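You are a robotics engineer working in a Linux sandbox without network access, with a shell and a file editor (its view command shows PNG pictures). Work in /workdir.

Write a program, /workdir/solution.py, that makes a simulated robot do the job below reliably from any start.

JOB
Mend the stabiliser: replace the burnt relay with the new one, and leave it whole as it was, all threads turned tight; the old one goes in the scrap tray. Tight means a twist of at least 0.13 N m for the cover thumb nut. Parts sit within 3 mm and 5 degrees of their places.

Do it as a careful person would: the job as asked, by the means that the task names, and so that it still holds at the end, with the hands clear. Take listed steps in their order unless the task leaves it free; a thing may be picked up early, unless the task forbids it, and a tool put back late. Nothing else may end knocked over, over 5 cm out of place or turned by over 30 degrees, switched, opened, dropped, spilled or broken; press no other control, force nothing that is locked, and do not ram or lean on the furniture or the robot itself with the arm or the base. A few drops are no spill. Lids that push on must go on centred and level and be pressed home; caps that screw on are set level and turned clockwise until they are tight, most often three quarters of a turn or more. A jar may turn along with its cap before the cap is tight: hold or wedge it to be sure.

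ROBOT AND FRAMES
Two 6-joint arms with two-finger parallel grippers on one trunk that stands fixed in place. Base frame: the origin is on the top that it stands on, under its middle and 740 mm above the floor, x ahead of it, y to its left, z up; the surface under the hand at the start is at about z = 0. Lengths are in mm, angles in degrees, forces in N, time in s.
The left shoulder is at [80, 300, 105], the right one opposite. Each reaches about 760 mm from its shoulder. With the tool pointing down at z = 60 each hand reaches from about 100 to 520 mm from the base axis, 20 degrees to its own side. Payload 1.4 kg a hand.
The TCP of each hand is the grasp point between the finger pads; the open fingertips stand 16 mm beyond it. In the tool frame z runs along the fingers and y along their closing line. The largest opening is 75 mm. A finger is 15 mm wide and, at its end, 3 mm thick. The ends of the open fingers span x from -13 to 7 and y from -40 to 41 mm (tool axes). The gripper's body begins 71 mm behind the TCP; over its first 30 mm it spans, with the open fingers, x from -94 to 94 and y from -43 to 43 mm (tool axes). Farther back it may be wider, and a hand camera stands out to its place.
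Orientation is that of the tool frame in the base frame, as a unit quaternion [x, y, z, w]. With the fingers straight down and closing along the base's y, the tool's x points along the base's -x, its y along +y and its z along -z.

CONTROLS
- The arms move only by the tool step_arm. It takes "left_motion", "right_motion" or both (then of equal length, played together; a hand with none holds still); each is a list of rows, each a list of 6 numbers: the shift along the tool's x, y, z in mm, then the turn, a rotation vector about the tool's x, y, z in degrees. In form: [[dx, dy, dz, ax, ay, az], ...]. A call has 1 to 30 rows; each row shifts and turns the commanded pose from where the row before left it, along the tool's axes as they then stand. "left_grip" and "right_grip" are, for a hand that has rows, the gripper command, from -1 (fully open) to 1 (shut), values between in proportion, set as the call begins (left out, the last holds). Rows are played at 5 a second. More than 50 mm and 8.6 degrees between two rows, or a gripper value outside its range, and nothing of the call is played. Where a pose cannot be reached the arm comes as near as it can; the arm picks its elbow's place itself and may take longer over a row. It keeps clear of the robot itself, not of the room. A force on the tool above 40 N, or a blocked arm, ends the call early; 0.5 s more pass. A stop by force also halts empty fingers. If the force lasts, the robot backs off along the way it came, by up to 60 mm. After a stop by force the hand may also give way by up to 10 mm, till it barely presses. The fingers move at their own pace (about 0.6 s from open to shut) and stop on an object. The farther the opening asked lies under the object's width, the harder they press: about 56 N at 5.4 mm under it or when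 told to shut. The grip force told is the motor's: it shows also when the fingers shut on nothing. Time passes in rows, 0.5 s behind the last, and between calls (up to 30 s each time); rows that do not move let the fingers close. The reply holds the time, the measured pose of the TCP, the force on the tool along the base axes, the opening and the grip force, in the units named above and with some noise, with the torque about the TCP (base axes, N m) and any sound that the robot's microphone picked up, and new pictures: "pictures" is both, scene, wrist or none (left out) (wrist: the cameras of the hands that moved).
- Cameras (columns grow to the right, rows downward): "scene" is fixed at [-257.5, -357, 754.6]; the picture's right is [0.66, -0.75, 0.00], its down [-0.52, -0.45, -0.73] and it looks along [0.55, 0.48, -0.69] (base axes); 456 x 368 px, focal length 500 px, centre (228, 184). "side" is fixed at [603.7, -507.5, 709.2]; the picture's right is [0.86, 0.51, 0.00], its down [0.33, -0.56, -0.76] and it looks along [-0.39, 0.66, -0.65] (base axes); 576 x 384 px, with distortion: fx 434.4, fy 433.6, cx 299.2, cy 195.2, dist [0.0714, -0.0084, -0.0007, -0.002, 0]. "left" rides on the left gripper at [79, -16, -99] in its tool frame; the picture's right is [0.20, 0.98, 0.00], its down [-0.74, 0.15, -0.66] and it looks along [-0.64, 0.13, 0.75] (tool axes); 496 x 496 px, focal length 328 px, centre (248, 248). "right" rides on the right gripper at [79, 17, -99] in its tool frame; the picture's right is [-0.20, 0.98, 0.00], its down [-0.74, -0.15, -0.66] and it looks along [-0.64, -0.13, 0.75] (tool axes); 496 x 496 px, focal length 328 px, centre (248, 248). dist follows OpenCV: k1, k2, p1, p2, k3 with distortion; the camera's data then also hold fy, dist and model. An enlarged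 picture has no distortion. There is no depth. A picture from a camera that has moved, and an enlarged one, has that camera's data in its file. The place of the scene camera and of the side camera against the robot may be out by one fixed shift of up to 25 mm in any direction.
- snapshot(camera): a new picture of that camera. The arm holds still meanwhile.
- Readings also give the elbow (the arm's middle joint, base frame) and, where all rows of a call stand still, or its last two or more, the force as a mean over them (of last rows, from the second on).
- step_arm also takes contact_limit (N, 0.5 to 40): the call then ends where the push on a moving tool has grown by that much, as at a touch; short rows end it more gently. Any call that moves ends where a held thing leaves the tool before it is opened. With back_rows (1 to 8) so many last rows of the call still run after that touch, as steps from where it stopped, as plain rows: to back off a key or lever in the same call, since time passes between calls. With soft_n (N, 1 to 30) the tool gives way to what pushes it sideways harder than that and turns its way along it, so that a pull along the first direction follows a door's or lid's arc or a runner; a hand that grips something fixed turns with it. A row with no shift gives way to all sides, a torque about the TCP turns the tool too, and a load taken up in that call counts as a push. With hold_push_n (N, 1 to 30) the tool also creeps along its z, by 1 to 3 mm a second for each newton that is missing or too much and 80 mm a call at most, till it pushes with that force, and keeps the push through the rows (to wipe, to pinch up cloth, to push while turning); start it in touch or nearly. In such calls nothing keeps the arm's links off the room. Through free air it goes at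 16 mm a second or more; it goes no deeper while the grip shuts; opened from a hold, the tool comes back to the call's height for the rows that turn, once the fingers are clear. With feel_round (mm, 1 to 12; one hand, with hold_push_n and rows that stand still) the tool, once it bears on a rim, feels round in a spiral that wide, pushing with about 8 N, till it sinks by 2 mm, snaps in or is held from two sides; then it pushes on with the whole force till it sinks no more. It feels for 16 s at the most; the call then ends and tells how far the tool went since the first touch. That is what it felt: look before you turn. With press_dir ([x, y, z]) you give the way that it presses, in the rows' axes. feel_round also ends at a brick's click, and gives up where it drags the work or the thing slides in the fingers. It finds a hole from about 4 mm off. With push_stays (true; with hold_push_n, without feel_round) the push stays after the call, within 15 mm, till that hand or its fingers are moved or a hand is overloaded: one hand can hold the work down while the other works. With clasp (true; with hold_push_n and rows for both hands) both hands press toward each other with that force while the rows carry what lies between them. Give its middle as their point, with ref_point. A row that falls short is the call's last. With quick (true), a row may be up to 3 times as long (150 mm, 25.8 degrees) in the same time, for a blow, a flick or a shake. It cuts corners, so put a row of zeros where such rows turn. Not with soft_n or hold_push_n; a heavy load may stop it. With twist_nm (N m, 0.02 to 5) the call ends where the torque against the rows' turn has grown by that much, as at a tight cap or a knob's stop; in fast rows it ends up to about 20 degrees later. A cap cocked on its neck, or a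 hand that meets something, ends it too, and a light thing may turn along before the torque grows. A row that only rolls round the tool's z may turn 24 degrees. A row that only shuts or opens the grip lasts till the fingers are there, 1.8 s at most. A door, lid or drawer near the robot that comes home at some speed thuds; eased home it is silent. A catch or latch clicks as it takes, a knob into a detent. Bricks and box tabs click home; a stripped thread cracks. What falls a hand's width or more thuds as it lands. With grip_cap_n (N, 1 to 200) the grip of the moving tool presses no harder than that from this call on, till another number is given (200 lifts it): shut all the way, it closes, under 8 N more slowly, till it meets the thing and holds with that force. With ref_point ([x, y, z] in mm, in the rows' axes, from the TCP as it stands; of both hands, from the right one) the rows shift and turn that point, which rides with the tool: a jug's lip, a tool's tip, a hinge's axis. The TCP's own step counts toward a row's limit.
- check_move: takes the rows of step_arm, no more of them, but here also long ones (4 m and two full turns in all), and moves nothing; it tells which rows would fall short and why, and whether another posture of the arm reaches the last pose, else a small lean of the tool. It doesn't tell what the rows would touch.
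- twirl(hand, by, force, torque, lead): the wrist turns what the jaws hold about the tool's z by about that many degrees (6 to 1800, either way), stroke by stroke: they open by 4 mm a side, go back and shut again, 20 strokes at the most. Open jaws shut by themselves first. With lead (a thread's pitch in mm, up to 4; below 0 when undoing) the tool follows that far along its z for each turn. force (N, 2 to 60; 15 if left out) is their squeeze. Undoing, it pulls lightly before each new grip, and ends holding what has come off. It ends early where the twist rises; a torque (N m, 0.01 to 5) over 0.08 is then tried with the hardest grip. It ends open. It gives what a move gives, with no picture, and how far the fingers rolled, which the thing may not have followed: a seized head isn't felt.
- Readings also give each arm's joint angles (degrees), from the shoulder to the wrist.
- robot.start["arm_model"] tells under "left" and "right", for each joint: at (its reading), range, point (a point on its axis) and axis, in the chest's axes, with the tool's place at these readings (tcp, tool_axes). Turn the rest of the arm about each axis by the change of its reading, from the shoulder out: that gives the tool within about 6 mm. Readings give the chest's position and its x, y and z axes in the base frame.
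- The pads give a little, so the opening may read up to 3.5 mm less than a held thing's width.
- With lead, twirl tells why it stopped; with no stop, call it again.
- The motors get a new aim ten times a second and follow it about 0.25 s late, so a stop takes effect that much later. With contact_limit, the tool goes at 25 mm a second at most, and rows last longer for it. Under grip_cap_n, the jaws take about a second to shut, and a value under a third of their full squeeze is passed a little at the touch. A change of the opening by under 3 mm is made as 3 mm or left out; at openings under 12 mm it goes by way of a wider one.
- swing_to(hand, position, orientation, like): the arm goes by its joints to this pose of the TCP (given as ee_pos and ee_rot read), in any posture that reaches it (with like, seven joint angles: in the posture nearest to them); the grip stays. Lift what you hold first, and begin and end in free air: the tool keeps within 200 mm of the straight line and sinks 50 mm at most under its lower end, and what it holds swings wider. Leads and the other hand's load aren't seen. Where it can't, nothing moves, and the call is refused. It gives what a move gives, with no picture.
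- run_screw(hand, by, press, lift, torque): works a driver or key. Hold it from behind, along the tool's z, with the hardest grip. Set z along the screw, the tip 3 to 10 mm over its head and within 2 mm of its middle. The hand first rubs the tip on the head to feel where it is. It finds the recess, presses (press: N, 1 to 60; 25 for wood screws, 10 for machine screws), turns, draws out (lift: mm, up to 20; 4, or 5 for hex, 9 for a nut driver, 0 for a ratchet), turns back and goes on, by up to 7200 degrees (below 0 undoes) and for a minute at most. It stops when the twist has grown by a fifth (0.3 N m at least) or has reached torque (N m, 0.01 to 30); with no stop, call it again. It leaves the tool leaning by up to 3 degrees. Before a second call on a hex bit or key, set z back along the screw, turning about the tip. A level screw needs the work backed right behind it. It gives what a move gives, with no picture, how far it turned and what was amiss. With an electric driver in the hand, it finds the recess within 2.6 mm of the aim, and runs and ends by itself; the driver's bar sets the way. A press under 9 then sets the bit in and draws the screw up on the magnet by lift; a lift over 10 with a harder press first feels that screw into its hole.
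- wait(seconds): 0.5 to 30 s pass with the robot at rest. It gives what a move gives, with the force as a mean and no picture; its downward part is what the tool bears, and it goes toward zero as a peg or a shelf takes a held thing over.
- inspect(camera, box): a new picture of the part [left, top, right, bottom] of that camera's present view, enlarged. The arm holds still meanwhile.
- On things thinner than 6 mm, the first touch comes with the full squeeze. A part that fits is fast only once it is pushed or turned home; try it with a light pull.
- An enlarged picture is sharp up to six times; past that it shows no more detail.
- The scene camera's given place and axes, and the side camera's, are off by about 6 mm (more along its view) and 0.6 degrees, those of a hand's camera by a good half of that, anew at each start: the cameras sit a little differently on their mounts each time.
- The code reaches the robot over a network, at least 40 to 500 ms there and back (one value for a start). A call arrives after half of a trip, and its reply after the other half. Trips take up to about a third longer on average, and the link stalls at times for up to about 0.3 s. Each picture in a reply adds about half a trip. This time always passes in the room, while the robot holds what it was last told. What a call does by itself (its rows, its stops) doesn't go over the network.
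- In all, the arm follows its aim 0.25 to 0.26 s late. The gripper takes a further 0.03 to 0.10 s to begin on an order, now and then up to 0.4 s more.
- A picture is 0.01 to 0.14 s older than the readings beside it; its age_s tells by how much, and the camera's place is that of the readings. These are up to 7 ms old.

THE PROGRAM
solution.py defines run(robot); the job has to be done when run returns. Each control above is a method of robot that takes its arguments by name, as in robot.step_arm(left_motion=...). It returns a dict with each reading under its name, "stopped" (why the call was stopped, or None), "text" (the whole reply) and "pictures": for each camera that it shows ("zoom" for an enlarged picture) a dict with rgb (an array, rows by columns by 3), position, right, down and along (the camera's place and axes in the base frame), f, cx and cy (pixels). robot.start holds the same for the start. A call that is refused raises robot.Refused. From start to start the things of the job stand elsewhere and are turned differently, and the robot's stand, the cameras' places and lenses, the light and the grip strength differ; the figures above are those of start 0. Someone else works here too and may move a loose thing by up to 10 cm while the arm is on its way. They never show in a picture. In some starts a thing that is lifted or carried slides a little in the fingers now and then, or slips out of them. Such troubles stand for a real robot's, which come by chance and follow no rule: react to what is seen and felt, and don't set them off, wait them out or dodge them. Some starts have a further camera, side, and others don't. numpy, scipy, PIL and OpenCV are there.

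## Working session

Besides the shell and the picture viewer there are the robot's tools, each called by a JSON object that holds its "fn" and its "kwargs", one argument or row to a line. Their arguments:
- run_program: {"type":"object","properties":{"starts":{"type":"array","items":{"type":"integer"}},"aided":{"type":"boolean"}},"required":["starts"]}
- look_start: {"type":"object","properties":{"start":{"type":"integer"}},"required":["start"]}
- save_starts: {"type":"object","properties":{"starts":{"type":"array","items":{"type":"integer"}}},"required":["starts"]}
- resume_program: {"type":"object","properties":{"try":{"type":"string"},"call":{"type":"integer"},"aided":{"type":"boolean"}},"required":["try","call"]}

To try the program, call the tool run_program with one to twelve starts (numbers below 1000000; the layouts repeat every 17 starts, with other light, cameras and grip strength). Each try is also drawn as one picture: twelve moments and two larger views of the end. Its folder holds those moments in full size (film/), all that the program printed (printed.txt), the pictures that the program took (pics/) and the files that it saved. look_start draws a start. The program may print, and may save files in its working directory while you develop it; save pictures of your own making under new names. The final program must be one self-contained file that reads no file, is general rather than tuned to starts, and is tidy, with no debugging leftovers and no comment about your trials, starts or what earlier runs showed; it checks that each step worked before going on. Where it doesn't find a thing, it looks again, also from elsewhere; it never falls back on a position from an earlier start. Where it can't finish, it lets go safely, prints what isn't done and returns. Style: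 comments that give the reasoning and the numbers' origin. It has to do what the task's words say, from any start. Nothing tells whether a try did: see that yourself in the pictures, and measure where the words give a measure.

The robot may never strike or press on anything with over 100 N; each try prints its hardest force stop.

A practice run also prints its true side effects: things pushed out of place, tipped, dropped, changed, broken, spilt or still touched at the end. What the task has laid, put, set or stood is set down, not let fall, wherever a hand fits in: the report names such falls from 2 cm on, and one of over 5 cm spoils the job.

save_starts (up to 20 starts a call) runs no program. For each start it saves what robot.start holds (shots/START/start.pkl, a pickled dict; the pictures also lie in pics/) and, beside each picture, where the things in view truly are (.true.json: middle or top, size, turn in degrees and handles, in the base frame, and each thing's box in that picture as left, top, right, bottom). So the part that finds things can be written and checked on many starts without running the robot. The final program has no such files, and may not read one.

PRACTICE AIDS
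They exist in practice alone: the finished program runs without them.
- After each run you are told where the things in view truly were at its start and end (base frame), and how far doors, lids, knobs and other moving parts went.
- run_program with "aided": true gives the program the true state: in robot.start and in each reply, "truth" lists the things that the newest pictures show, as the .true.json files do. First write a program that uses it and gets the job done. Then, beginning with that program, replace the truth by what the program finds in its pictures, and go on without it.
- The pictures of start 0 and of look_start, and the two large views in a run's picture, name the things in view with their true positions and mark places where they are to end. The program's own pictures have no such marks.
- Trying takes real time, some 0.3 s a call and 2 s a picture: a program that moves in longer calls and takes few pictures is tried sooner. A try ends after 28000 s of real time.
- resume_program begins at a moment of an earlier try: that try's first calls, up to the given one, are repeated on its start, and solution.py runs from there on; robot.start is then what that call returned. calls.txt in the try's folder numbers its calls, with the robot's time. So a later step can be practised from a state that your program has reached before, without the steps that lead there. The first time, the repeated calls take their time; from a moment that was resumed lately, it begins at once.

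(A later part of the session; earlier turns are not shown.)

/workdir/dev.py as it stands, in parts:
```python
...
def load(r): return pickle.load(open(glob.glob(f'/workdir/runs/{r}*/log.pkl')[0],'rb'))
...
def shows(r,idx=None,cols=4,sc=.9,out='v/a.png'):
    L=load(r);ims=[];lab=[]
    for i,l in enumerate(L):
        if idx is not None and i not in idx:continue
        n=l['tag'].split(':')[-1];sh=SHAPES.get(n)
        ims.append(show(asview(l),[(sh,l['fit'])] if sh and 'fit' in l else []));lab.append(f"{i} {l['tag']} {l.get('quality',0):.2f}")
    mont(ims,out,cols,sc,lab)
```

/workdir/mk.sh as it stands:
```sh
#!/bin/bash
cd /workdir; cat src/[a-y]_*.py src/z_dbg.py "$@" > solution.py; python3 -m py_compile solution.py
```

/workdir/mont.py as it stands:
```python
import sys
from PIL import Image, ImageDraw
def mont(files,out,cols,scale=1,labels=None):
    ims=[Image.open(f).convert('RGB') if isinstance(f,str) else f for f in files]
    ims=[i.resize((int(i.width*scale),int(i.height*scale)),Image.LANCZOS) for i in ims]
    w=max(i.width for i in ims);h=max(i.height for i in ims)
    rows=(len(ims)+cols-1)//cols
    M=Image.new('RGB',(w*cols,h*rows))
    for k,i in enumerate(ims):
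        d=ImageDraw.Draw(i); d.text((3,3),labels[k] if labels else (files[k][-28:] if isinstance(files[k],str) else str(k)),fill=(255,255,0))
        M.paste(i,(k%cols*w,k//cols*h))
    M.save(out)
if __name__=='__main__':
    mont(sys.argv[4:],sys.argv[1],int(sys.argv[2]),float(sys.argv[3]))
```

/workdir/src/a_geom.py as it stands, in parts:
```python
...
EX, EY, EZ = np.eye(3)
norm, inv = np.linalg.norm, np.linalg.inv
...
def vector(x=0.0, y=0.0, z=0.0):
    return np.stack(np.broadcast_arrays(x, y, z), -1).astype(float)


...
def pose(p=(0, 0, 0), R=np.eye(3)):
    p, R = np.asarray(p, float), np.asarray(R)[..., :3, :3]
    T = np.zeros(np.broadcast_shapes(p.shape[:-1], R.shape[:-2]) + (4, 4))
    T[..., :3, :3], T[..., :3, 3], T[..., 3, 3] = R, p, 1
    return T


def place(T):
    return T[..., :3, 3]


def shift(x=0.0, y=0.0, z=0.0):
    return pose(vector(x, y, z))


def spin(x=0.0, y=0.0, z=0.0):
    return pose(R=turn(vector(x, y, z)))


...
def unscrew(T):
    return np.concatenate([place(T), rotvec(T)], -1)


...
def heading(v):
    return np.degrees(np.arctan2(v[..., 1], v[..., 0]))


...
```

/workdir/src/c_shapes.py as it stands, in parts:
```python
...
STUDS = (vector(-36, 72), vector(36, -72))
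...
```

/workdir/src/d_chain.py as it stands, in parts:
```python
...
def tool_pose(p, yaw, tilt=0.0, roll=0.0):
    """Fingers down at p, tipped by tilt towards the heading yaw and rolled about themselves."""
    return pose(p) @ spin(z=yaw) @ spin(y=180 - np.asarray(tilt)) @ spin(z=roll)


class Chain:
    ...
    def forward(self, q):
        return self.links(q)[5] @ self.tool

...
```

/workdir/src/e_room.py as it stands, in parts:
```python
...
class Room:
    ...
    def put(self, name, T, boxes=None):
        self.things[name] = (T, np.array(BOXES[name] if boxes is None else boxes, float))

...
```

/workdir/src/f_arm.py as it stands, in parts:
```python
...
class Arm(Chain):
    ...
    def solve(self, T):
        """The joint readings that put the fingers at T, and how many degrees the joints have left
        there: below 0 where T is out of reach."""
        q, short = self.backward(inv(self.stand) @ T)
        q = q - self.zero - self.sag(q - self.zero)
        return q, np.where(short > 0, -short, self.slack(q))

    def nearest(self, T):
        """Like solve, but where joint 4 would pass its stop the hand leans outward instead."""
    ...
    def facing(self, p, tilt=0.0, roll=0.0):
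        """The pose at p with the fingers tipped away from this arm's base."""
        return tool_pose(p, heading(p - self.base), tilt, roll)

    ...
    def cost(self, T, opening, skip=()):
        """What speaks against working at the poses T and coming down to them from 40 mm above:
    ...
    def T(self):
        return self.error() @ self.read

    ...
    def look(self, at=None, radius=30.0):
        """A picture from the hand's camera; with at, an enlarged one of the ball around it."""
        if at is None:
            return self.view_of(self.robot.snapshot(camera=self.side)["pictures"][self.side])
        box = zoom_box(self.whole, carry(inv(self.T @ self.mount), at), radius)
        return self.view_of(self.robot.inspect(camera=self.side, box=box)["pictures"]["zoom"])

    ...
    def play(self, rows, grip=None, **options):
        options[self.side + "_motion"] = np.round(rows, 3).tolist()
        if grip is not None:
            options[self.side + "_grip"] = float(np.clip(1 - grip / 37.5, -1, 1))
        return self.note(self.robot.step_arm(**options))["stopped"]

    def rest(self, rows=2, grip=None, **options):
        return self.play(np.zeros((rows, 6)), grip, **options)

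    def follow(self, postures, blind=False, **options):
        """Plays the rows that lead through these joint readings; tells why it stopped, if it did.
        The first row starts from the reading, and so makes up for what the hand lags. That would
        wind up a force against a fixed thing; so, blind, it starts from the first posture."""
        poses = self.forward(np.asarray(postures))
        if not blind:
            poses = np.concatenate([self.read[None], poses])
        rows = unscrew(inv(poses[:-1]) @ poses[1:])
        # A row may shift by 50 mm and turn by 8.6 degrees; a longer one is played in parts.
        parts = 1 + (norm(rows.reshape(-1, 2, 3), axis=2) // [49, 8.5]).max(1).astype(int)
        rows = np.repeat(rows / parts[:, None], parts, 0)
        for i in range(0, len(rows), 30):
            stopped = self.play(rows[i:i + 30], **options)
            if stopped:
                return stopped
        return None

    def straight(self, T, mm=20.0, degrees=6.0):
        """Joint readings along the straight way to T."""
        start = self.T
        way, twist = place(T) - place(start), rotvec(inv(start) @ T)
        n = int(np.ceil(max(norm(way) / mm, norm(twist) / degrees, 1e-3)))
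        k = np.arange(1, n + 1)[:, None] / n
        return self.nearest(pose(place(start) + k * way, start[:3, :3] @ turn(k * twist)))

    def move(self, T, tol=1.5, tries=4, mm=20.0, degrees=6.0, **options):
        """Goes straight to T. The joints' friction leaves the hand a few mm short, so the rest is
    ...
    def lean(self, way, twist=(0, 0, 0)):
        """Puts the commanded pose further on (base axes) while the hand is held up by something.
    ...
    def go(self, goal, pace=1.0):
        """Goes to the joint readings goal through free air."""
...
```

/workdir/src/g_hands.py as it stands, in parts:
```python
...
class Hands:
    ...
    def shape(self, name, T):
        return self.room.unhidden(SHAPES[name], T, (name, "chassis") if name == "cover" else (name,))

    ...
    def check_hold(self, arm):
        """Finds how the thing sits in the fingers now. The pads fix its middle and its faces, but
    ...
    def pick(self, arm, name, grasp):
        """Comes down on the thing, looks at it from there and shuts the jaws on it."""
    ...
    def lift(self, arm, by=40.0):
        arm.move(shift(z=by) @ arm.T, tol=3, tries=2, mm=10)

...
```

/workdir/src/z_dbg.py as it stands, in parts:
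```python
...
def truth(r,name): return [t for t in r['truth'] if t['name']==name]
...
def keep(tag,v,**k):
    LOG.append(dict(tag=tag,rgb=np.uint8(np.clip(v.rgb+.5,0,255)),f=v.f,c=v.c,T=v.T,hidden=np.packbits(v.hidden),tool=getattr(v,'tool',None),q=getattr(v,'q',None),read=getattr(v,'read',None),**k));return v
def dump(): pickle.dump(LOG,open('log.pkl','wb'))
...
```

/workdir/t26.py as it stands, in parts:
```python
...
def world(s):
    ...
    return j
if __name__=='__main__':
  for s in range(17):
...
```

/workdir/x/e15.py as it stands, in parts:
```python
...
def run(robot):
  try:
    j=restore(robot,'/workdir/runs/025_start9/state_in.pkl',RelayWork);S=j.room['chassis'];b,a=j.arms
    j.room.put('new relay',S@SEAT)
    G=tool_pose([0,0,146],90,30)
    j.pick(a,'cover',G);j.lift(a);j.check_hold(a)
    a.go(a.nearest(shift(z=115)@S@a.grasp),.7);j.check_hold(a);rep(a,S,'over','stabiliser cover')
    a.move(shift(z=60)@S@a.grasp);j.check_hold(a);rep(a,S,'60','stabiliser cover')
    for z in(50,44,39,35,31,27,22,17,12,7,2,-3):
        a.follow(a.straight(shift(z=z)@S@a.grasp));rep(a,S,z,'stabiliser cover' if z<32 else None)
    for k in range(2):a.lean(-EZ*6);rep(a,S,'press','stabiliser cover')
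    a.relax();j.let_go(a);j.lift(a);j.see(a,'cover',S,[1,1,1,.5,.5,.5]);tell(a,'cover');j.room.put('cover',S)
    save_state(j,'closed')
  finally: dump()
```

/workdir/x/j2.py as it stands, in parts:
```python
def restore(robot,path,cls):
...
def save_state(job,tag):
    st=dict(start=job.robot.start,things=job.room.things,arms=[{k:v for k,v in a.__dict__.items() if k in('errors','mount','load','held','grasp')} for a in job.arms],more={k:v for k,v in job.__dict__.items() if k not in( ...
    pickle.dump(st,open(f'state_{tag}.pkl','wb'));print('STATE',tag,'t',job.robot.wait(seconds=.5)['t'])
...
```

```bash
cd /workdir && cat > t29.py <<'EOF'
exec(open('t26.py').read().split("if __name__")[0])
for s in(9,1,2,8):
    j=world(s);S=j.room['chassis'];j.room.put('cover',S)
    for a in j.arms:
        tl=np.arange(20,81,10.);G=tool_pose(146*EZ,-90*a.mirror,tl)
        print(s,a.side,a.cost(S@G,38,('cover','chassis')),a.cost(S@G,38,('chassis',)),[np.int32(a.solve(shift(z=z)@S@G)[1]).tolist() for z in(0,100,135)])
EOF
python3 t29.py
```

```text
9 left [0.28 0.19 0.15 0.13 0.15 0.19 0.27] [0.56 0.47 0.4  0.34 0.33 0.36  inf] [[23, 33, 44, 54, 46, 36, 26], [-3, 9, 21, 34, 46, 39, 33], [-19, -1, 12, 25, 40, 39, 33]]
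9 right [0.28 0.19 0.15 0.13 0.15 0.19 0.25] [0.57 0.47 0.4  0.34 0.32 0.35  inf] [[22, 34, 46, 55, 48, 37, 28], [-4, 9, 22, 36, 48, 42, 36], [-5, -2, 13, 27, 42, 42, 36]]
1 left [0.27 0.2  0.17 0.16 0.19 0.25 0.4 ] [0.55 0.47 0.41 0.36 0.36 0.41  inf] [[24, 32, 41, 45, 36, 27, 16], [0, 10, 19, 29, 40, 36, 29], [-9, 1, 11, 22, 33, 36, 29]]
1 right [0.28 0.18 0.13 0.12 0.15 0.19 0.26] [0.56 0.46 0.38 0.33 0.32 0.36  inf] [[23, 36, 50, 58, 47, 37, 27], [-7, 11, 27, 42, 57, 56, 46], [-16, -1, 17, 33, 49, 56, 52]]
2 left [0.37 0.2  0.14 0.11 0.13 0.15 0.19] [0.65 0.47 0.39 0.33 0.3  0.32 2.1 ] [[17, 32, 47, 62, 56, 48, 38], [-22, 2, 22, 40, 56, 52, 48], [-48, -17, 10, 30, 49, 51, 48]]
2 right [0.3  0.23 0.19 0.16 0.19 0.27 0.41] [0.58 0.5  0.43 0.37 0.37 0.43  inf] [[21, 28, 35, 43, 35, 25, 16], [-2, 5, 13, 21, 29, 25, 15], [-12, -3, 4, 13, 22, 24, 15]]
8 left [0.25 0.18 0.14 0.14 0.17 0.23 0.35] [0.54 0.46 0.39 0.35 0.35 0.4   inf] [[25, 35, 46, 49, 39, 29, 19], [0, 12, 24, 36, 50, 46, 40], [-11, 2, 15, 28, 42, 46, 41]]
8 right [0.26 0.18 0.14 0.14 0.17 0.22 0.32] [0.54 0.46 0.39 0.35 0.34 0.39  inf] [[25, 36, 48, 51, 41, 31, 21], [0, 12, 25, 38, 52, 49, 41], [-14, 2, 16, 30, 45, 49, 45]]
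```

View /workdir/runs/026_start9/film.png

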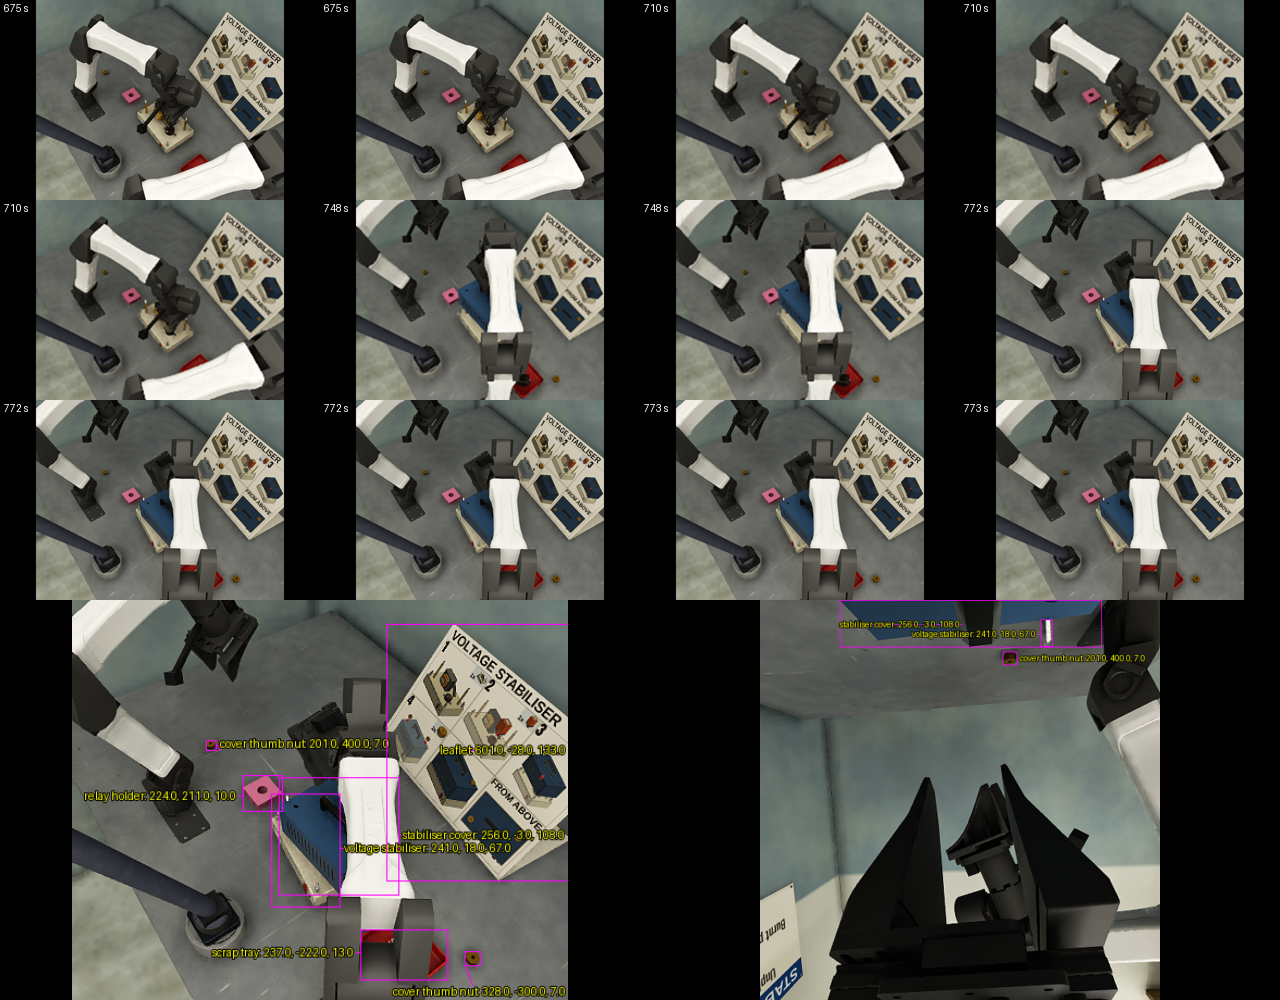

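```bash
cd /workdir && python3 -c "
from mont import mont
import glob
mont([glob.glob(f'shots/{s}/pics/*scene.png')[0] for s in range(17)],'v/a.png',5,.7,[str(s) for s in range(17)])
print([s for s in range(17) if glob.glob(f'shots/{s}/pics/*side.png')])
import pickle,numpy as np
for s in range(17):
    p=pickle.load(open(f'shots/{s}/start.pkl','rb'))['pictures'];print(s,[(k,np.int32(p[k]['position']).tolist(),p[k]['rgb'].shape[:2],int(p[k]['f'])) for k in p if k in('scene','side')])
"
```

```text
[0, 1, 2, 3, 4, 5, 6, 7, 8, 9, 10, 11, 12, 13, 14, 15, 16]
0 [('scene', [-257, -357, 754], (368, 456), 499), ('side', [603, -507, 709], (384, 576), 434)]
1 [('scene', [-347, -299, 904], (368, 456), 489), ('side', [-28, 512, 903], (384, 576), 513)]
2 [('scene', [-502, -396, 708], (368, 456), 505), ('side', [56, 288, 1019], (384, 576), 513)]
3 [('scene', [-130, -372, 833], (368, 456), 493), ('side', [-1062, -682, 718], (384, 576), 513)]
4 [('scene', [508, -500, 738], (368, 456), 450), ('side', [-42, 127, 947], (384, 576), 513)]
5 [('scene', [373, -513, 796], (368, 456), 429), ('side', [-145, -668, 1054], (384, 576), 513)]
6 [('scene', [-61, 463, 896], (368, 456), 475), ('side', [-107, -528, 895], (384, 576), 477)]
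7 [('scene', [-309, 347, 756], (368, 456), 475), ('side', [615, 477, 762], (384, 576), 448)]
8 [('scene', [-160, -476, 769], (368, 456), 505), ('side', [-134, 492, 770], (384, 576), 513)]
9 [('scene', [-66, -371, 825], (368, 456), 446), ('side', [-92, 630, 1097], (384, 576), 513)]
10 [('scene', [-202, -439, 788], (368, 456), 492), ('side', [-124, 557, 796], (384, 576), 513)]
11 [('scene', [-246, 312, 851], (368, 456), 505), ('side', [-166, -435, 874], (384, 576), 477)]
12 [('scene', [-363, 298, 711], (368, 456), 505), ('side', [603, -503, 710], (384, 576), 403)]
13 [('scene', [-294, -8, 1300], (368, 456), 505), ('side', [-41, -452, 870], (384, 576), 499)]
14 [('scene', [-139, -360, 855], (368, 456), 476), ('side', [482, -626, 1135], (384, 576), 513)]
15 [('scene', [-131, 437, 863], (368, 456), 482), ('side', [547, -622, 1136], (384, 576), 513)]
16 [('scene', [-109, 490, 863], (368, 456), 497), ('side', [-288, -453, 863], (384, 576), 509)]
```

View /workdir/v/a.png

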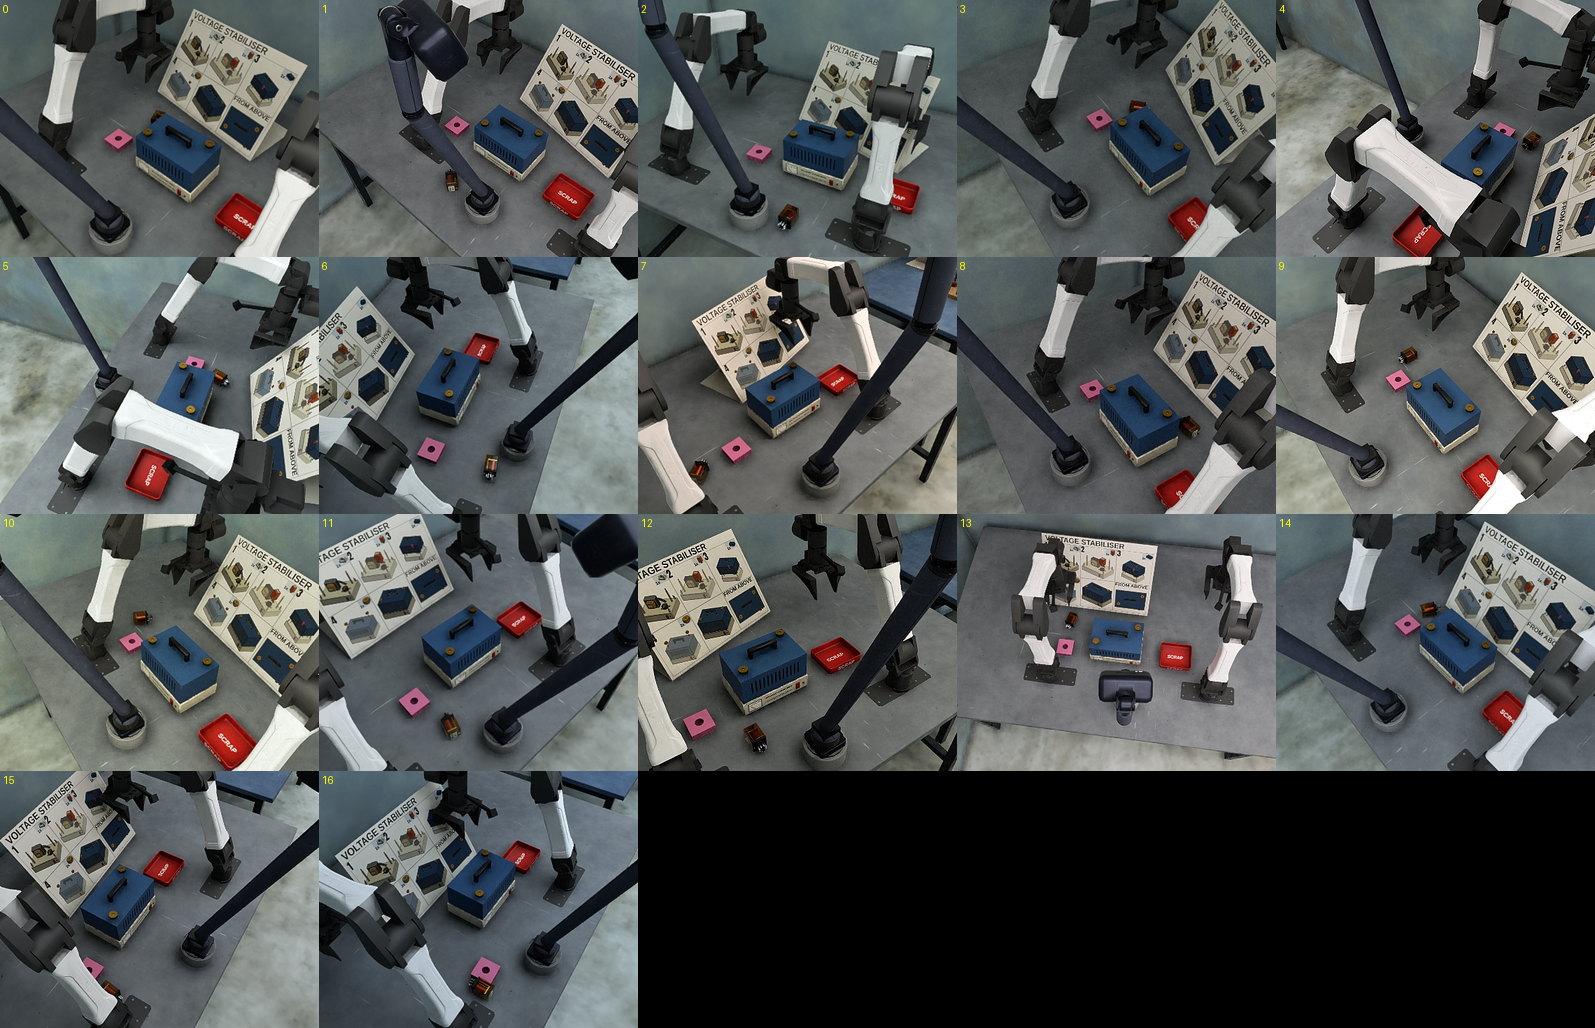

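```bash
cd /workdir && python3 - <<'EOF'
import re
s=open('src/f_arm.py').read()
a=s.index('    def follow(');b=s.index('    def straight(')
s=s[:a]+'''    def trace(self, postures, start=None, **options):
        """Plays the steps between these joint readings; tells why it stopped, if it did."""
        poses = self.forward(np.asarray(postures))
        poses = poses if start is None else np.concatenate([start[None], poses])
        rows = unscrew(inv(poses[:-1]) @ poses[1:])
        # A row may shift by 50 mm and turn by 8.6 degrees; a longer one is played in parts.
        parts = 1 + (norm(rows.reshape(-1, 2, 3), axis=2) // [49, 8.5]).max(1).astype(int)
        rows = np.repeat(rows / parts[:, None], parts, 0)
        for i in range(0, len(rows), 30):
            stopped = self.play(rows[i:i + 30], **options)
            if stopped:
                return stopped
        return None

    def follow(self, postures, **options):
        """Like trace, but from the reading, which makes up for what the hand lags. The commanded
        pose is turned against the reading by up to 2 degrees, or 5 mm in 150 mm; so a longer way
        is cut into legs."""
        way = np.vstack([place(self.read), place(self.forward(np.asarray(postures)))])
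        legs = min(len(postures), 1 + int(norm(np.diff(way, axis=0), axis=1).sum() // 150))
        for leg in np.array_split(postures, legs):
            stopped = self.trace(leg, self.read, **options)
            if stopped:
                return stopped
        return None

'''+s[b:]
open('src/f_arm.py','w').write(s)
s=open('x/e15.py').read()
s=s.replace("90,30)","90,42)").replace("shift(z=115)","shift(z=120)")
s=s.replace("    save_state(j,'closed')","""    save_state(j,'closed')""")
open('x/e15.py','w').write(s)
EOF
./mk.sh x/j2.py x/e15.py
```

```text
(no output)
```

{"fn": "resume_program", "kwargs": {
  "try": "025_start9",
  "call": 412,
  "aided": true
}}

```text
start 9: the program ran to its end; ended at 776 s after 61 calls; force stops 0; side effects: none; picture: runs/027_start9/film.png
truly, at the start (base frame, mm): stabiliser cover middle [253.0, 10.0, 99.0], turned -90.0 degrees; new relay middle [303.0, 280.0, 18.0], turned 1.0 degrees; cover thumb nut middle [289.0, -62.0, 129.0], turned -90.0 degrees; cover thumb nut middle [217.0, 82.0, 129.0], turned -90.0 degrees; scrap top [238.0, -220.0, 4.0], turned -90.0 degrees; scrap tray middle [238.0, -220.0, 13.0], turned -90.0 degrees; relay holder middle [223.0, 210.0, 10.0], turned -90.0 degrees; voltage stabiliser middle [253.0, 10.0, 67.0], turned -90.0 degrees; leaflet middle [601.0, -28.0, 133.0], turned -97.0 degrees
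truly, at the end (base frame, mm): stabiliser cover middle [254.0, 11.0, 99.0], turned -90.0 degrees; new relay middle [241.0, -36.0, 81.0], turned -91.0 degrees; cover thumb nut middle [328.0, -300.0, 7.0], turned -52.0 degrees; cover thumb nut middle [201.0, 400.0, 7.0], turned -21.0 degrees; burnt relay middle [227.0, -236.0, 27.0], turned 46.0 degrees; voltage stabiliser middle [253.0, 10.0, 67.0], turned -90.0 degrees; relay holder middle [224.0, 211.0, 10.0], turned -90.0 degrees; scrap tray middle [237.0, -222.0, 13.0], turned -89.0 degrees; leaflet middle [601.0, -28.0, 133.0], turned -97.0 degrees
  [0] see:cover 0.81 80 [ 0.8 -0.5  0.   0.   0.2 -0.3]
  [1] see:cover 0.86 68 [-2.2 -0.1 -0.2 -0.   0.1  0.4]
  [2] check_hold:cover 0.95 75 [ 0.8  0.6  0.1  0.2 -0.2 -0.2]
  [3] check_hold:cover 0.95 75 [-0.  -0.4  0.  -0.1  0.1  0. ]
over [  6.3  -4.6 119.7  -1.   -1.3   0.1] [-1.3 -1.7 -6.2] [ 1.1 -0.7 -0.2]   [([257.0, 6.0, 218.0], -90.0, 2)]
  [4] check_hold:cover 0.96 76 [-0.  -0.   0.  -0.   0.1 -0. ]
60 [-1.5 -0.3 60.3 -0.1  0.1  0. ] [ 1.8  1.7 -2.3] [ 0.  -0.5  0. ]   [([251.0, 10.0, 158.0], -90.0, 0)]
50 [-0.9  1.4 49.2  0.   0.2  0.1] [ 2.5  1.5 -2.1] [-0.8 -0.2 -0.9]   
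44 [-1.1  1.  44.8 -0.   0.3  0.1] [ 1.2  2.2 -2. ] [-0.9 -0.5 -0.4]   
39 [-1.3  0.6 39.3  0.2  0.1  0.1] [ 2.3  2.7 -1.2] [-0.2  0.3 -0.3]   
35 [-0.8  1.5 34.2  0.3 -0.   0.2] [ 2.4  2.2 -2. ] [-0.3  0.1  0.1]   
31 [-0.8  1.2 32.8  0.3 -0.1 -0. ] [-0.6  0.3 -3.7] [ 0.2 -0.1  0. ]   [([251.0, 11.0, 131.0], -90.0, 0)]
27 [-0.1  0.3 28.6  0.2 -0.   0.1] [-0.9 -2.  -4.6] [ 1.  -0.1  0.3]   [([253.0, 10.0, 127.0], -90.0, 0)]
22 [ 1.7  0.6 23.2  0.2 -0.2 -0.1] [ 1.4  2.6 -0.8] [-0.5  0.1 -0.2]   [([253.0, 10.0, 122.0], -90.0, 0)]
17 [ 0.7 -0.2 19.2  0.1 -0.  -0.1] [ 2.2  2.  -0.3] [-0.4  0.5  0.3]   [([253.0, 10.0, 117.0], -90.0, 0)]
12 [ 0.5 -0.  12.3  0.  -0.1 -0.1] [ 1.5  1.1 -1. ] [-0.5  0.3 -0.1]   [([253.0, 10.0, 111.0], -90.0, 0)]
7 [ 0.2  0.5  8.5 -0.  -0.2 -0. ] [ 1.1  0.4 -1.5] [-0.2  0.5  0.3]   [([253.0, 10.0, 107.0], -90.0, 0)]
2 [ 0.9  0.5  1.9 -0.  -0.1 -0. ] [ 0.2  0.4 -2.1] [-0.5  0.7  0.1]   [([253.0, 10.0, 100.0], -90.0, 0)]
-3 [ 0.9  0.5  0.4  0.1 -0.  -0.1] [-1.3 -2.6 -0.7] [-0.5  0.8  0.3]   [([253.0, 11.0, 99.0], -90.0, 0)]
press [ 0.7  1.9  0.1  0.4 -0.2 -0.1] [ 1.5 -0.6  6.6] [-5.3  1.4  0.5]   [([254.0, 11.0, 99.0], -90.0, 0)]
press [ 0.9  3.4 -0.3  1.  -0.4 -0. ] [ 1.3 -2.4  8.1] [-4.9  1.1  0.3]   [([254.0, 11.0, 99.0], -90.0, 0)]
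  [5] see:cover 0.78 70 [-0.4  1.1  0.2  0.   0.1  0.2]
   truth [('stabiliser cover', [254.0, 11.0, 99.0], -90.0, 0), ('cover thumb nut', [328.0, -300.0, 7.0], -52.0, 0), ('cover thumb nut', [201.0, 400.0, 7.0], -21.0, 0)]
STATE closed t 775.9
```

```bash
cd /workdir && tail -1 runs/027*/calls.txt; python3 -c "
exec(open('dev.py').read());shows('027',cols=3)"
```

```text
473 775.9 s wait
```

View /workdir/v/a.png

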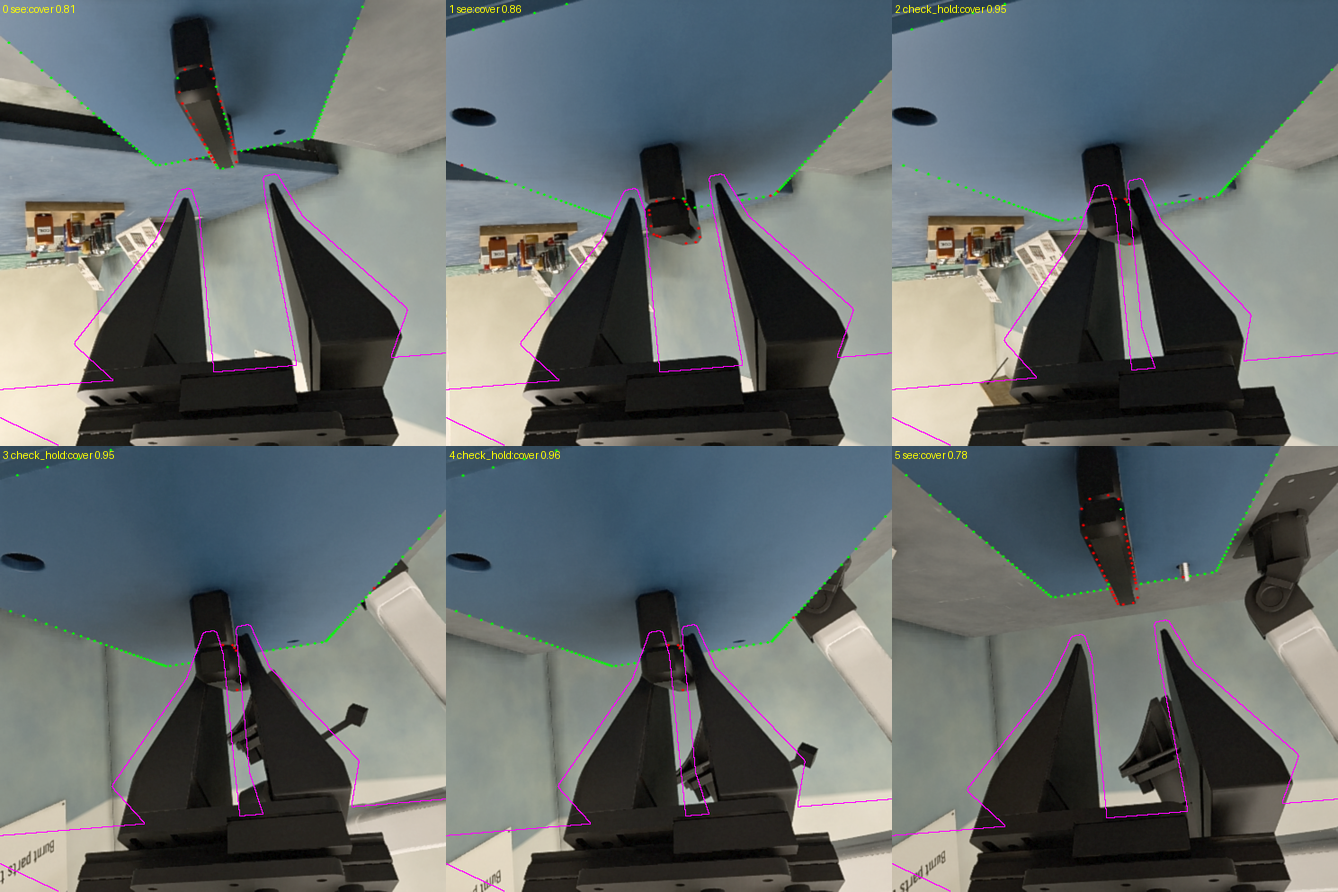

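```bash
cd /workdir && cat > x/e16.py <<'EOF'
def rep(a,P,tag,name):
    x={k:v for k,v in a.reply.items() if not(k in('text','t','truth','pictures','stopped','stops so far') or k.startswith(('left_','right_','chest','left joints','right joints')))}
    print(tag,unscrew(inv(P)@a.T@inv(a.grasp))[:5],a.force,a.torque*10,round(a.opening,1),a.squeeze,a.reply['stopped'] or '',x or '',[(t['centre'],t['yaw'],t['tilt']) for t in truth(a.robot.snapshot(camera=a.side),name) if norm(t['centre']-place(a.T))<40] if name else '')
def stroke(a,c,r0,r1,dz,step=8,blind=False,**k):
    t=np.linspace(0,1,int(np.ceil(abs(r1-r0)/step))+1)
    Q=a.nearest(a.facing(c+vector(z=t*dz),0,r0+t*(r1-r0)))
    return a.trace(Q,**k) if blind else a.follow(Q[1:],**k)
def run(robot):
  try:
    j=restore(robot,'/workdir/runs/027_start9/state_closed.pkl',RelayWork);S=j.room['chassis'];b,a=j.arms
    name='second nut';N=j.room[name];print(place(N));roll=-60
    j.pick(a,name,inv(N)@a.facing(place(N)+19*EZ,0,roll));j.lift(a);j.check_hold(a)
    seat=S@pose(STUDS[1]+122*EZ);c=place(seat)+19*EZ
    P=a.facing(c,0,roll)@inv(a.grasp);P=pose(place(seat))@spin(z=heading(P[:3,0]))
    a.go(a.nearest(shift(z=32)@P@a.grasp));j.check_hold(a);a.move(shift(z=24)@P@a.grasp)
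    keep('stud',a.look(place(seat)+18*EZ,30),S=S)
    for z in(21,18,15,13,11,8,5):
        a.follow(a.straight(shift(z=z)@P@a.grasp));rep(a,P,z,'cover thumb nut')
        if z in(13,5):keep('stud',a.look(place(seat)+14*EZ,30),S=S)
    save_state(j,'nut_on')
    c=place(a.T);stroke(a,c,roll,112,-.5,blind=True);rep(a,P,'first','cover thumb nut')
    for k in range(3):
        a.rest(2,grip=34);c=place(seat)+23*EZ;a.move(a.facing(c,0,112),tries=2);stroke(a,c,112,-112,0);a.move(a.facing(c,0,-112),tol=.8);rep(a,P,'back','cover thumb nut')
        a.rest(3,grip=0,grip_cap_n=15);stroke(a,c,-112,112,-.6,blind=True);rep(a,P,'turned','cover thumb nut')
    keep('stud',a.look(place(seat)+14*EZ,30),S=S)
    save_state(j,'nut3')
  finally: dump()
EOF
./mk.sh x/j2.py x/e16.py
```

```text
(no output)
```

{"fn": "resume_program", "kwargs": {
  "try": "027_start9",
  "call": 473,
  "aided": true
}}

```text
start 9: the program ran to its end; ended at 876 s after 79 calls; force stops 0; side effects: wj cover nut is still touched; picture: runs/028_start9/film.png
truly, at the start (base frame, mm): stabiliser cover middle [253.0, 10.0, 99.0], turned -90.0 degrees; new relay middle [303.0, 280.0, 18.0], turned 1.0 degrees; cover thumb nut middle [289.0, -62.0, 129.0], turned -90.0 degrees; cover thumb nut middle [217.0, 82.0, 129.0], turned -90.0 degrees; scrap top [238.0, -220.0, 4.0], turned -90.0 degrees; scrap tray middle [238.0, -220.0, 13.0], turned -90.0 degrees; relay holder middle [223.0, 210.0, 10.0], turned -90.0 degrees; voltage stabiliser middle [253.0, 10.0, 67.0], turned -90.0 degrees; leaflet middle [601.0, -28.0, 133.0], turned -97.0 degrees
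truly, at the end (base frame, mm): stabiliser cover middle [254.0, 11.0, 99.0], turned -90.0 degrees; new relay middle [241.0, -36.0, 81.0], turned -91.0 degrees; cover thumb nut middle [289.0, -62.0, 132.0], turned -132.0 degrees; cover thumb nut middle [201.0, 400.0, 7.0], turned -21.0 degrees; burnt relay middle [227.0, -236.0, 27.0], turned 46.0 degrees; scrap top [237.0, -222.0, 4.0], turned -89.0 degrees; voltage stabiliser middle [253.0, 10.0, 67.0], turned -90.0 degrees; scrap tray middle [237.0, -222.0, 13.0], turned -89.0 degrees; relay holder middle [224.0, 211.0, 10.0], turned -90.0 degrees; leaflet middle [601.0, -28.0, 133.0], turned -97.0 degrees
[ 328.4 -301.     0.4]
  [0] see:second nut 0.55 38 [ 0.  -1.3 -0.3  0.   0.1 -0.3]
  [1] see:second nut 0.59 41 [ 0.2  0.6 -0.   0.1  0.  -0. ]
  [2] check_hold:second nut 0.54 16 [ 0.1  0.9 -0.9 -0.3  0.4  0. ]
  [3] check_hold:second nut 0.54 16 [ 0.1  0.2 -0.2  0.4 -0.2 -0. ]
21 [ 0.5 -0.2 22.9  0.   0. ] [-0.9 -2.3 -1.1] [-0.2 -0.2 -0.1] 19.7 37.0   [([289.0, -62.0, 153.0], -6.0, 0)]
18 [ 0.4  0.1 17.5 -0.   0.1] [3.4 3.6 3.2] [-0.4  0.5  0. ] 19.7 36.5   [([289.0, -62.0, 147.0], -6.0, 1)]
15 [ 0.2  0.3 14.1 -0.   0.4] [2.6 2.5 2.1] [-0.4  0.5  0. ] 19.7 36.5   [([289.0, -62.0, 144.0], -6.0, 1)]
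13 [-0.1  0.  10.4 -0.   0.3] [2.9 3.7 0.7] [-0.5  0.5 -0.2] 19.7 37.1   [([289.0, -62.0, 140.0], -6.0, 1)]
11 [-0.1 -0.4 10.3 -0.   0.3] [0.7 2.1 0.3] [-0.3  0.1 -0.3] 19.7 37.6   [([289.0, -62.0, 140.0], -6.0, 1)]
8 [ 1.  -0.6  8.8  0.1 -0.3] [2.8 3.  1.7] [-0.4  0.1  0.1] 19.7 36.7   [([289.0, -61.0, 138.0], -6.0, 0)]
5 [ 0.1 -0.2  5.  -0.1 -0.2] [2.4 2.7 1.5] [-0.5  0.2  0.1] 19.7 36.6   [([289.0, -62.0, 134.0], -6.0, 0)]
STATE nut_on t 807.4
first [-1.2 -2.4  4.9  0.1 -0.2] [3.9 3.9 1.5] [-0.9 -0.3  0.6] 19.7 37.1   [([289.0, -62.0, 134.0], -177.0, 0)]
back [ 0.4  3.3  6.   0.1 -0.3] [ 0.7 -1.1 -0.8] [ 0.  -0.2  0.5] 33.6 0.1   [([289.0, -62.0, 134.0], -177.0, 0)]
turned [-2.  -2.7  5.3 -0.5 -0.4] [1.9 2.2 2.8] [-0.6 -2.4  0.6] 19.9 16.6   [([289.0, -62.0, 133.0], -42.0, 0)]
back [-1.5  2.9  3.   0.   0.2] [ 0.1 -0.1 -0.1] [0.3 0.4 0.7] 33.8 0.0   [([289.0, -62.0, 133.0], -40.0, 0)]
turned [-2.  -3.8  2.6 -0.5 -0.5] [2.6 2.1 0.4] [-0.3 -0.8  0.4] 19.9 14.8   [([289.0, -62.0, 133.0], 94.0, 0)]
back [-0.6  2.4  5.1  0.1 -0.2] [-1.  -1.9 -1.6] [ 0.4 -0.1  0.8] 33.8 0.1   [([289.0, -62.0, 133.0], 95.0, 0)]
turned [-2.1 -2.8  4.8 -0.7 -0.2] [-1.1 -0.3 -0.7] [ 0.3 -0.7  0.6] 19.9 14.8   [([289.0, -62.0, 132.0], -132.0, 0)]
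STATE nut3 t 875.7
```

```bash
cd /workdir && tail -1 runs/028*/calls.txt; grep wait runs/028*/calls.txt | tail -3; python3 -c "
exec(open('dev.py').read());shows('028',cols=4,sc=.7)"
```

```text
552 875.7 s wait
473 775.9 s wait
514 807.4 s wait
552 875.7 s wait
```

View /workdir/v/a.png

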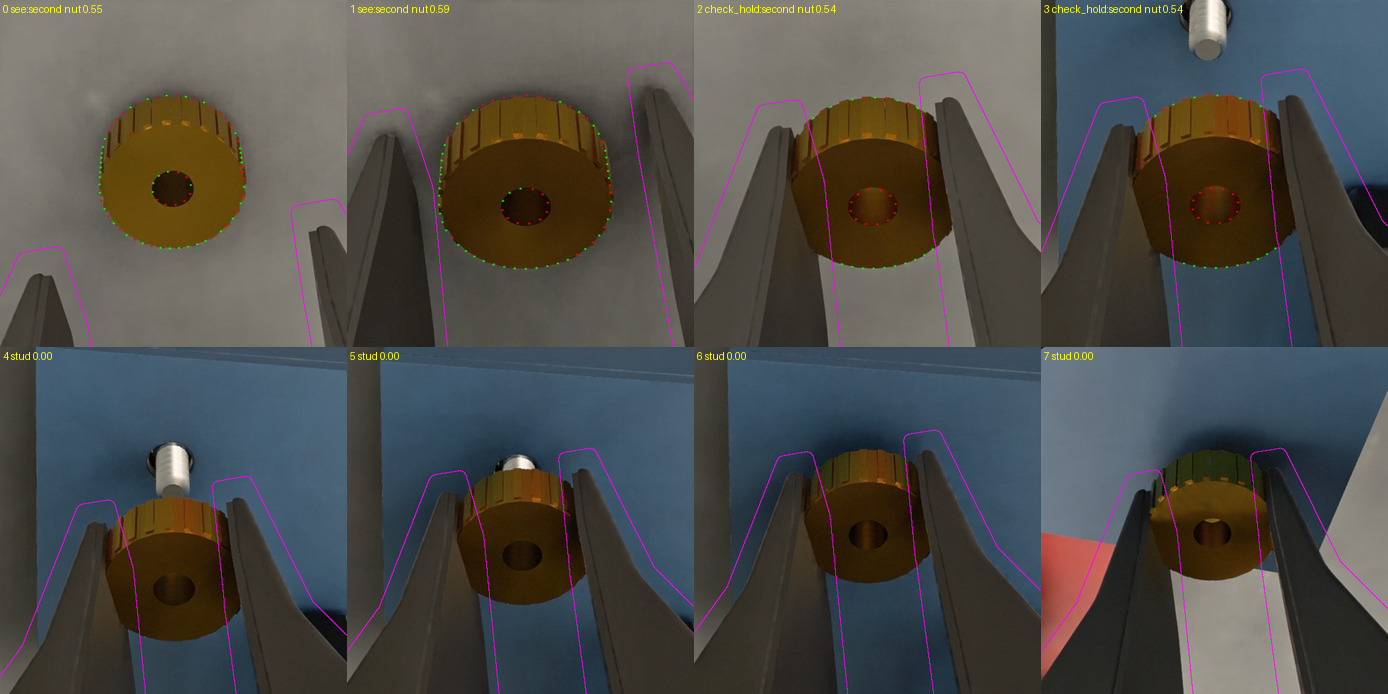

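```bash
cd /workdir && python3 - <<'EOF'
s=open('x/e16.py').read().split('def run(')[0]
s+='''def run(robot):
  try:
    j=restore(robot,'/workdir/runs/028_start9/state_nut3.pkl',RelayWork);S=j.room['chassis'];b,a=j.arms
    seat=S@pose(STUDS[1]+122*EZ);P=seat
    for k in range(8):
        a.rest(2,grip=34);c=place(seat)+21*EZ;a.move(a.facing(c,0,112),tries=2);stroke(a,c,112,-112,0);a.move(a.facing(c,0,-112),tol=.8)
        a.rest(3,grip=0,grip_cap_n=12);st=stroke(a,c,-112,112,-.6,blind=True,twist_nm=.12);rep(a,P,'turned','cover thumb nut');print(a.q[5])
        if st:break
    for k in range(14):
        a.lean([0,0,0],[0,0,-2]);rep(a,P,'lean','cover thumb nut');print(a.q[5])
    for g in(16,22,30):
      a.rest(2,grip=0,grip_cap_n=g)
      for k in range(4):
        a.lean([0,0,0],[0,0,-2]);rep(a,P,'lean','cover thumb nut');print(a.q[5])
  finally: dump()
'''
open('x/e17.py','w').write(s)
EOF
./mk.sh x/j2.py x/e17.py
```

```text
(no output)
```

{"fn": "resume_program", "kwargs": {
  "try": "028_start9",
  "call": 552,
  "aided": true
}}

```text
start 9: the program ran to its end; ended at 1041 s after 108 calls; force stops 0; side effects: wj cover nut is still touched; picture: runs/029_start9/film.png
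truly, at the start (base frame, mm): stabiliser cover middle [253.0, 10.0, 99.0], turned -90.0 degrees; new relay middle [303.0, 280.0, 18.0], turned 1.0 degrees; cover thumb nut middle [289.0, -62.0, 129.0], turned -90.0 degrees; cover thumb nut middle [217.0, 82.0, 129.0], turned -90.0 degrees; scrap top [238.0, -220.0, 4.0], turned -90.0 degrees; scrap tray middle [238.0, -220.0, 13.0], turned -90.0 degrees; relay holder middle [223.0, 210.0, 10.0], turned -90.0 degrees; voltage stabiliser middle [253.0, 10.0, 67.0], turned -90.0 degrees; leaflet middle [601.0, -28.0, 133.0], turned -97.0 degrees
truly, at the end (base frame, mm): stabiliser cover middle [254.0, 11.0, 99.0], turned -90.0 degrees; cover thumb nut middle [289.0, -62.0, 129.0], turned -11.0 degrees; cover thumb nut middle [201.0, 400.0, 7.0], turned -21.0 degrees; burnt relay middle [227.0, -236.0, 27.0], turned 46.0 degrees; scrap top [237.0, -222.0, 4.0], turned -89.0 degrees; voltage stabiliser middle [253.0, 10.0, 67.0], turned -90.0 degrees; scrap tray middle [237.0, -222.0, 13.0], turned -89.0 degrees; relay holder middle [224.0, 211.0, 10.0], turned -90.0 degrees; leaflet middle [601.0, -28.0, 133.0], turned -97.0 degrees
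0.6  1.1] 21.1 12.2   [([289.0, -62.0, 129.0], -10.0, 0)]
81.9
lean [ 1.3 -2.7  1.2  0.3 -0.8] [ 1.  -0.3  0.7] [ 1.2 -0.3  1.5] 21.1 12.5   [([289.0, -62.0, 129.0], -10.0, 0)]
84.2
lean [ 1.6 -2.9  1.3  0.  -1. ] [1.5 1.2 1.1] [ 0.9 -0.5  1.2] 21.1 13.5   [([289.0, -62.0, 129.0], -10.0, 0)]
85.9
lean [ 1.4 -2.9  1.3  0.2 -0.9] [3.1 1.4 2.5] [ 0.1 -0.3  1.5] 21.1 13.5   [([289.0, -62.0, 129.0], -10.0, 0)]
88.3
lean [ 1.5 -3.3  1.3  0.3 -0.9] [1.3 1.4 0.7] [ 0.5 -0.4  1.2] 21.1 13.6   [([289.0, -62.0, 129.0], -10.0, 0)]
90.0
lean [ 1.7 -3.7  1.4  0.3 -1.2] [2.6 3.1 1.1] [-0.7  0.7  1.4] 21.1 13.4   [([289.0, -62.0, 129.0], -10.0, 0)]
92.3
lean [ 1.6 -3.8  1.2  0.3 -1.2] [1.7 0.6 0.8] [0.5 0.1 1. ] 21.1 13.1   [([289.0, -62.0, 129.0], -10.0, 0)]
94.4
lean [ 1.6 -4.3  1.4  0.2 -1.2] [2.8 1.5 2.2] [-0.9  0.2  0.9] 21.1 12.9   [([289.0, -62.0, 129.0], -10.0, 0)]
96.5
lean [ 1.1 -4.   1.4  0.1 -1.4] [3.9 1.2 1.2] [-0.5  0.8  1. ] 21.1 12.5   [([289.0, -62.0, 129.0], -10.0, 0)]
98.8
lean [ 1.  -4.3  1.3  0.1 -1.3] [2.  1.4 1.5] [0.1 0.2 0.7] 21.1 12.6   [([289.0, -62.0, 129.0], -10.0, 0)]
100.8
lean [ 1.1 -4.7  1.4  0.3 -1.6] [2.5 1.4 2.1] [0.1 0.3 0.7] 20.9 11.6   [([289.0, -62.0, 129.0], -10.0, 0)]
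102.9
lean [ 0.9 -4.8  1.3  0.1 -1.6] [3.1 1.3 1.8] [0.2 0.3 0.8] 20.9 11.2   [([289.0, -62.0, 129.0], -10.0, 0)]
105.0
lean [ 0.9 -4.8  1.1  0.3 -2.1] [1.9 1.  2. ] [-0.1  0.2  0.5] 20.6 10.0   [([289.0, -62.0, 129.0], -10.0, 0)]
107.5
lean [ 0.8 -5.3  1.1  0.1 -2.2] [3.4 1.3 3. ] [-0.1  0.5  0.5] 20.2 15.5   [([289.0, -62.0, 129.0], -10.0, 0)]
109.8
lean [ 0.9 -5.8  1.2  0.1 -2.1] [2.8 0.8 3.2] [ 0.7  0.1 -0.2] 19.7 20.4   [([289.0, -62.0, 129.0], -10.0, 0)]
111.8
lean [ 0.8 -5.9  1.2  0.1 -2.5] [1.8 0.2 2.1] [ 0.9 -0.8  1.1] 19.7 20.1   [([289.0, -62.0, 129.0], -10.0, 0)]
113.3
lean [ 0.6 -5.9  1.3  0.2 -2.5] [2.6 1.3 2.4] [0.4 0.  1.6] 19.7 18.8   [([289.0, -62.0, 129.0], -10.0, 0)]
115.1
lean [ 1.6 -6.8  1.1  0.  -2.6] [1.7 1.5 2.6] [ 0.  -1.2  1.8] 19.7 19.1   [([289.0, -62.0, 129.0], -10.0, 0)]
116.0
lean [ 1.9 -7.2  1.1  0.1 -2.4] [1.9 3.5 1.6] [-0.7 -0.1  1.6] 19.4 27.7   [([289.0, -62.0, 129.0], -11.0, 0)]
116.4
lean [ 1.8 -7.1  1.1 -0.  -2.2] [1.5 3.4 2.6] [-1.3 -0.6  1.1] 19.4 27.4   [([289.0, -62.0, 129.0], -11.0, 0)]
116.4
lean [ 2.1 -7.2  1.3  0.  -2. ] [0.6 3.1 2.1] [-1.4 -0.8  0.7] 19.4 27.7   [([289.0, -62.0, 129.0], -11.0, 0)]
116.5
lean [ 2.1 -7.4  1.2 -0.1 -0.8] [0.7 4.6 1. ] [-1.1 -0.4  1. ] 19.4 28.4   [([289.0, -62.0, 129.0], -11.0, 0)]
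116.6
```

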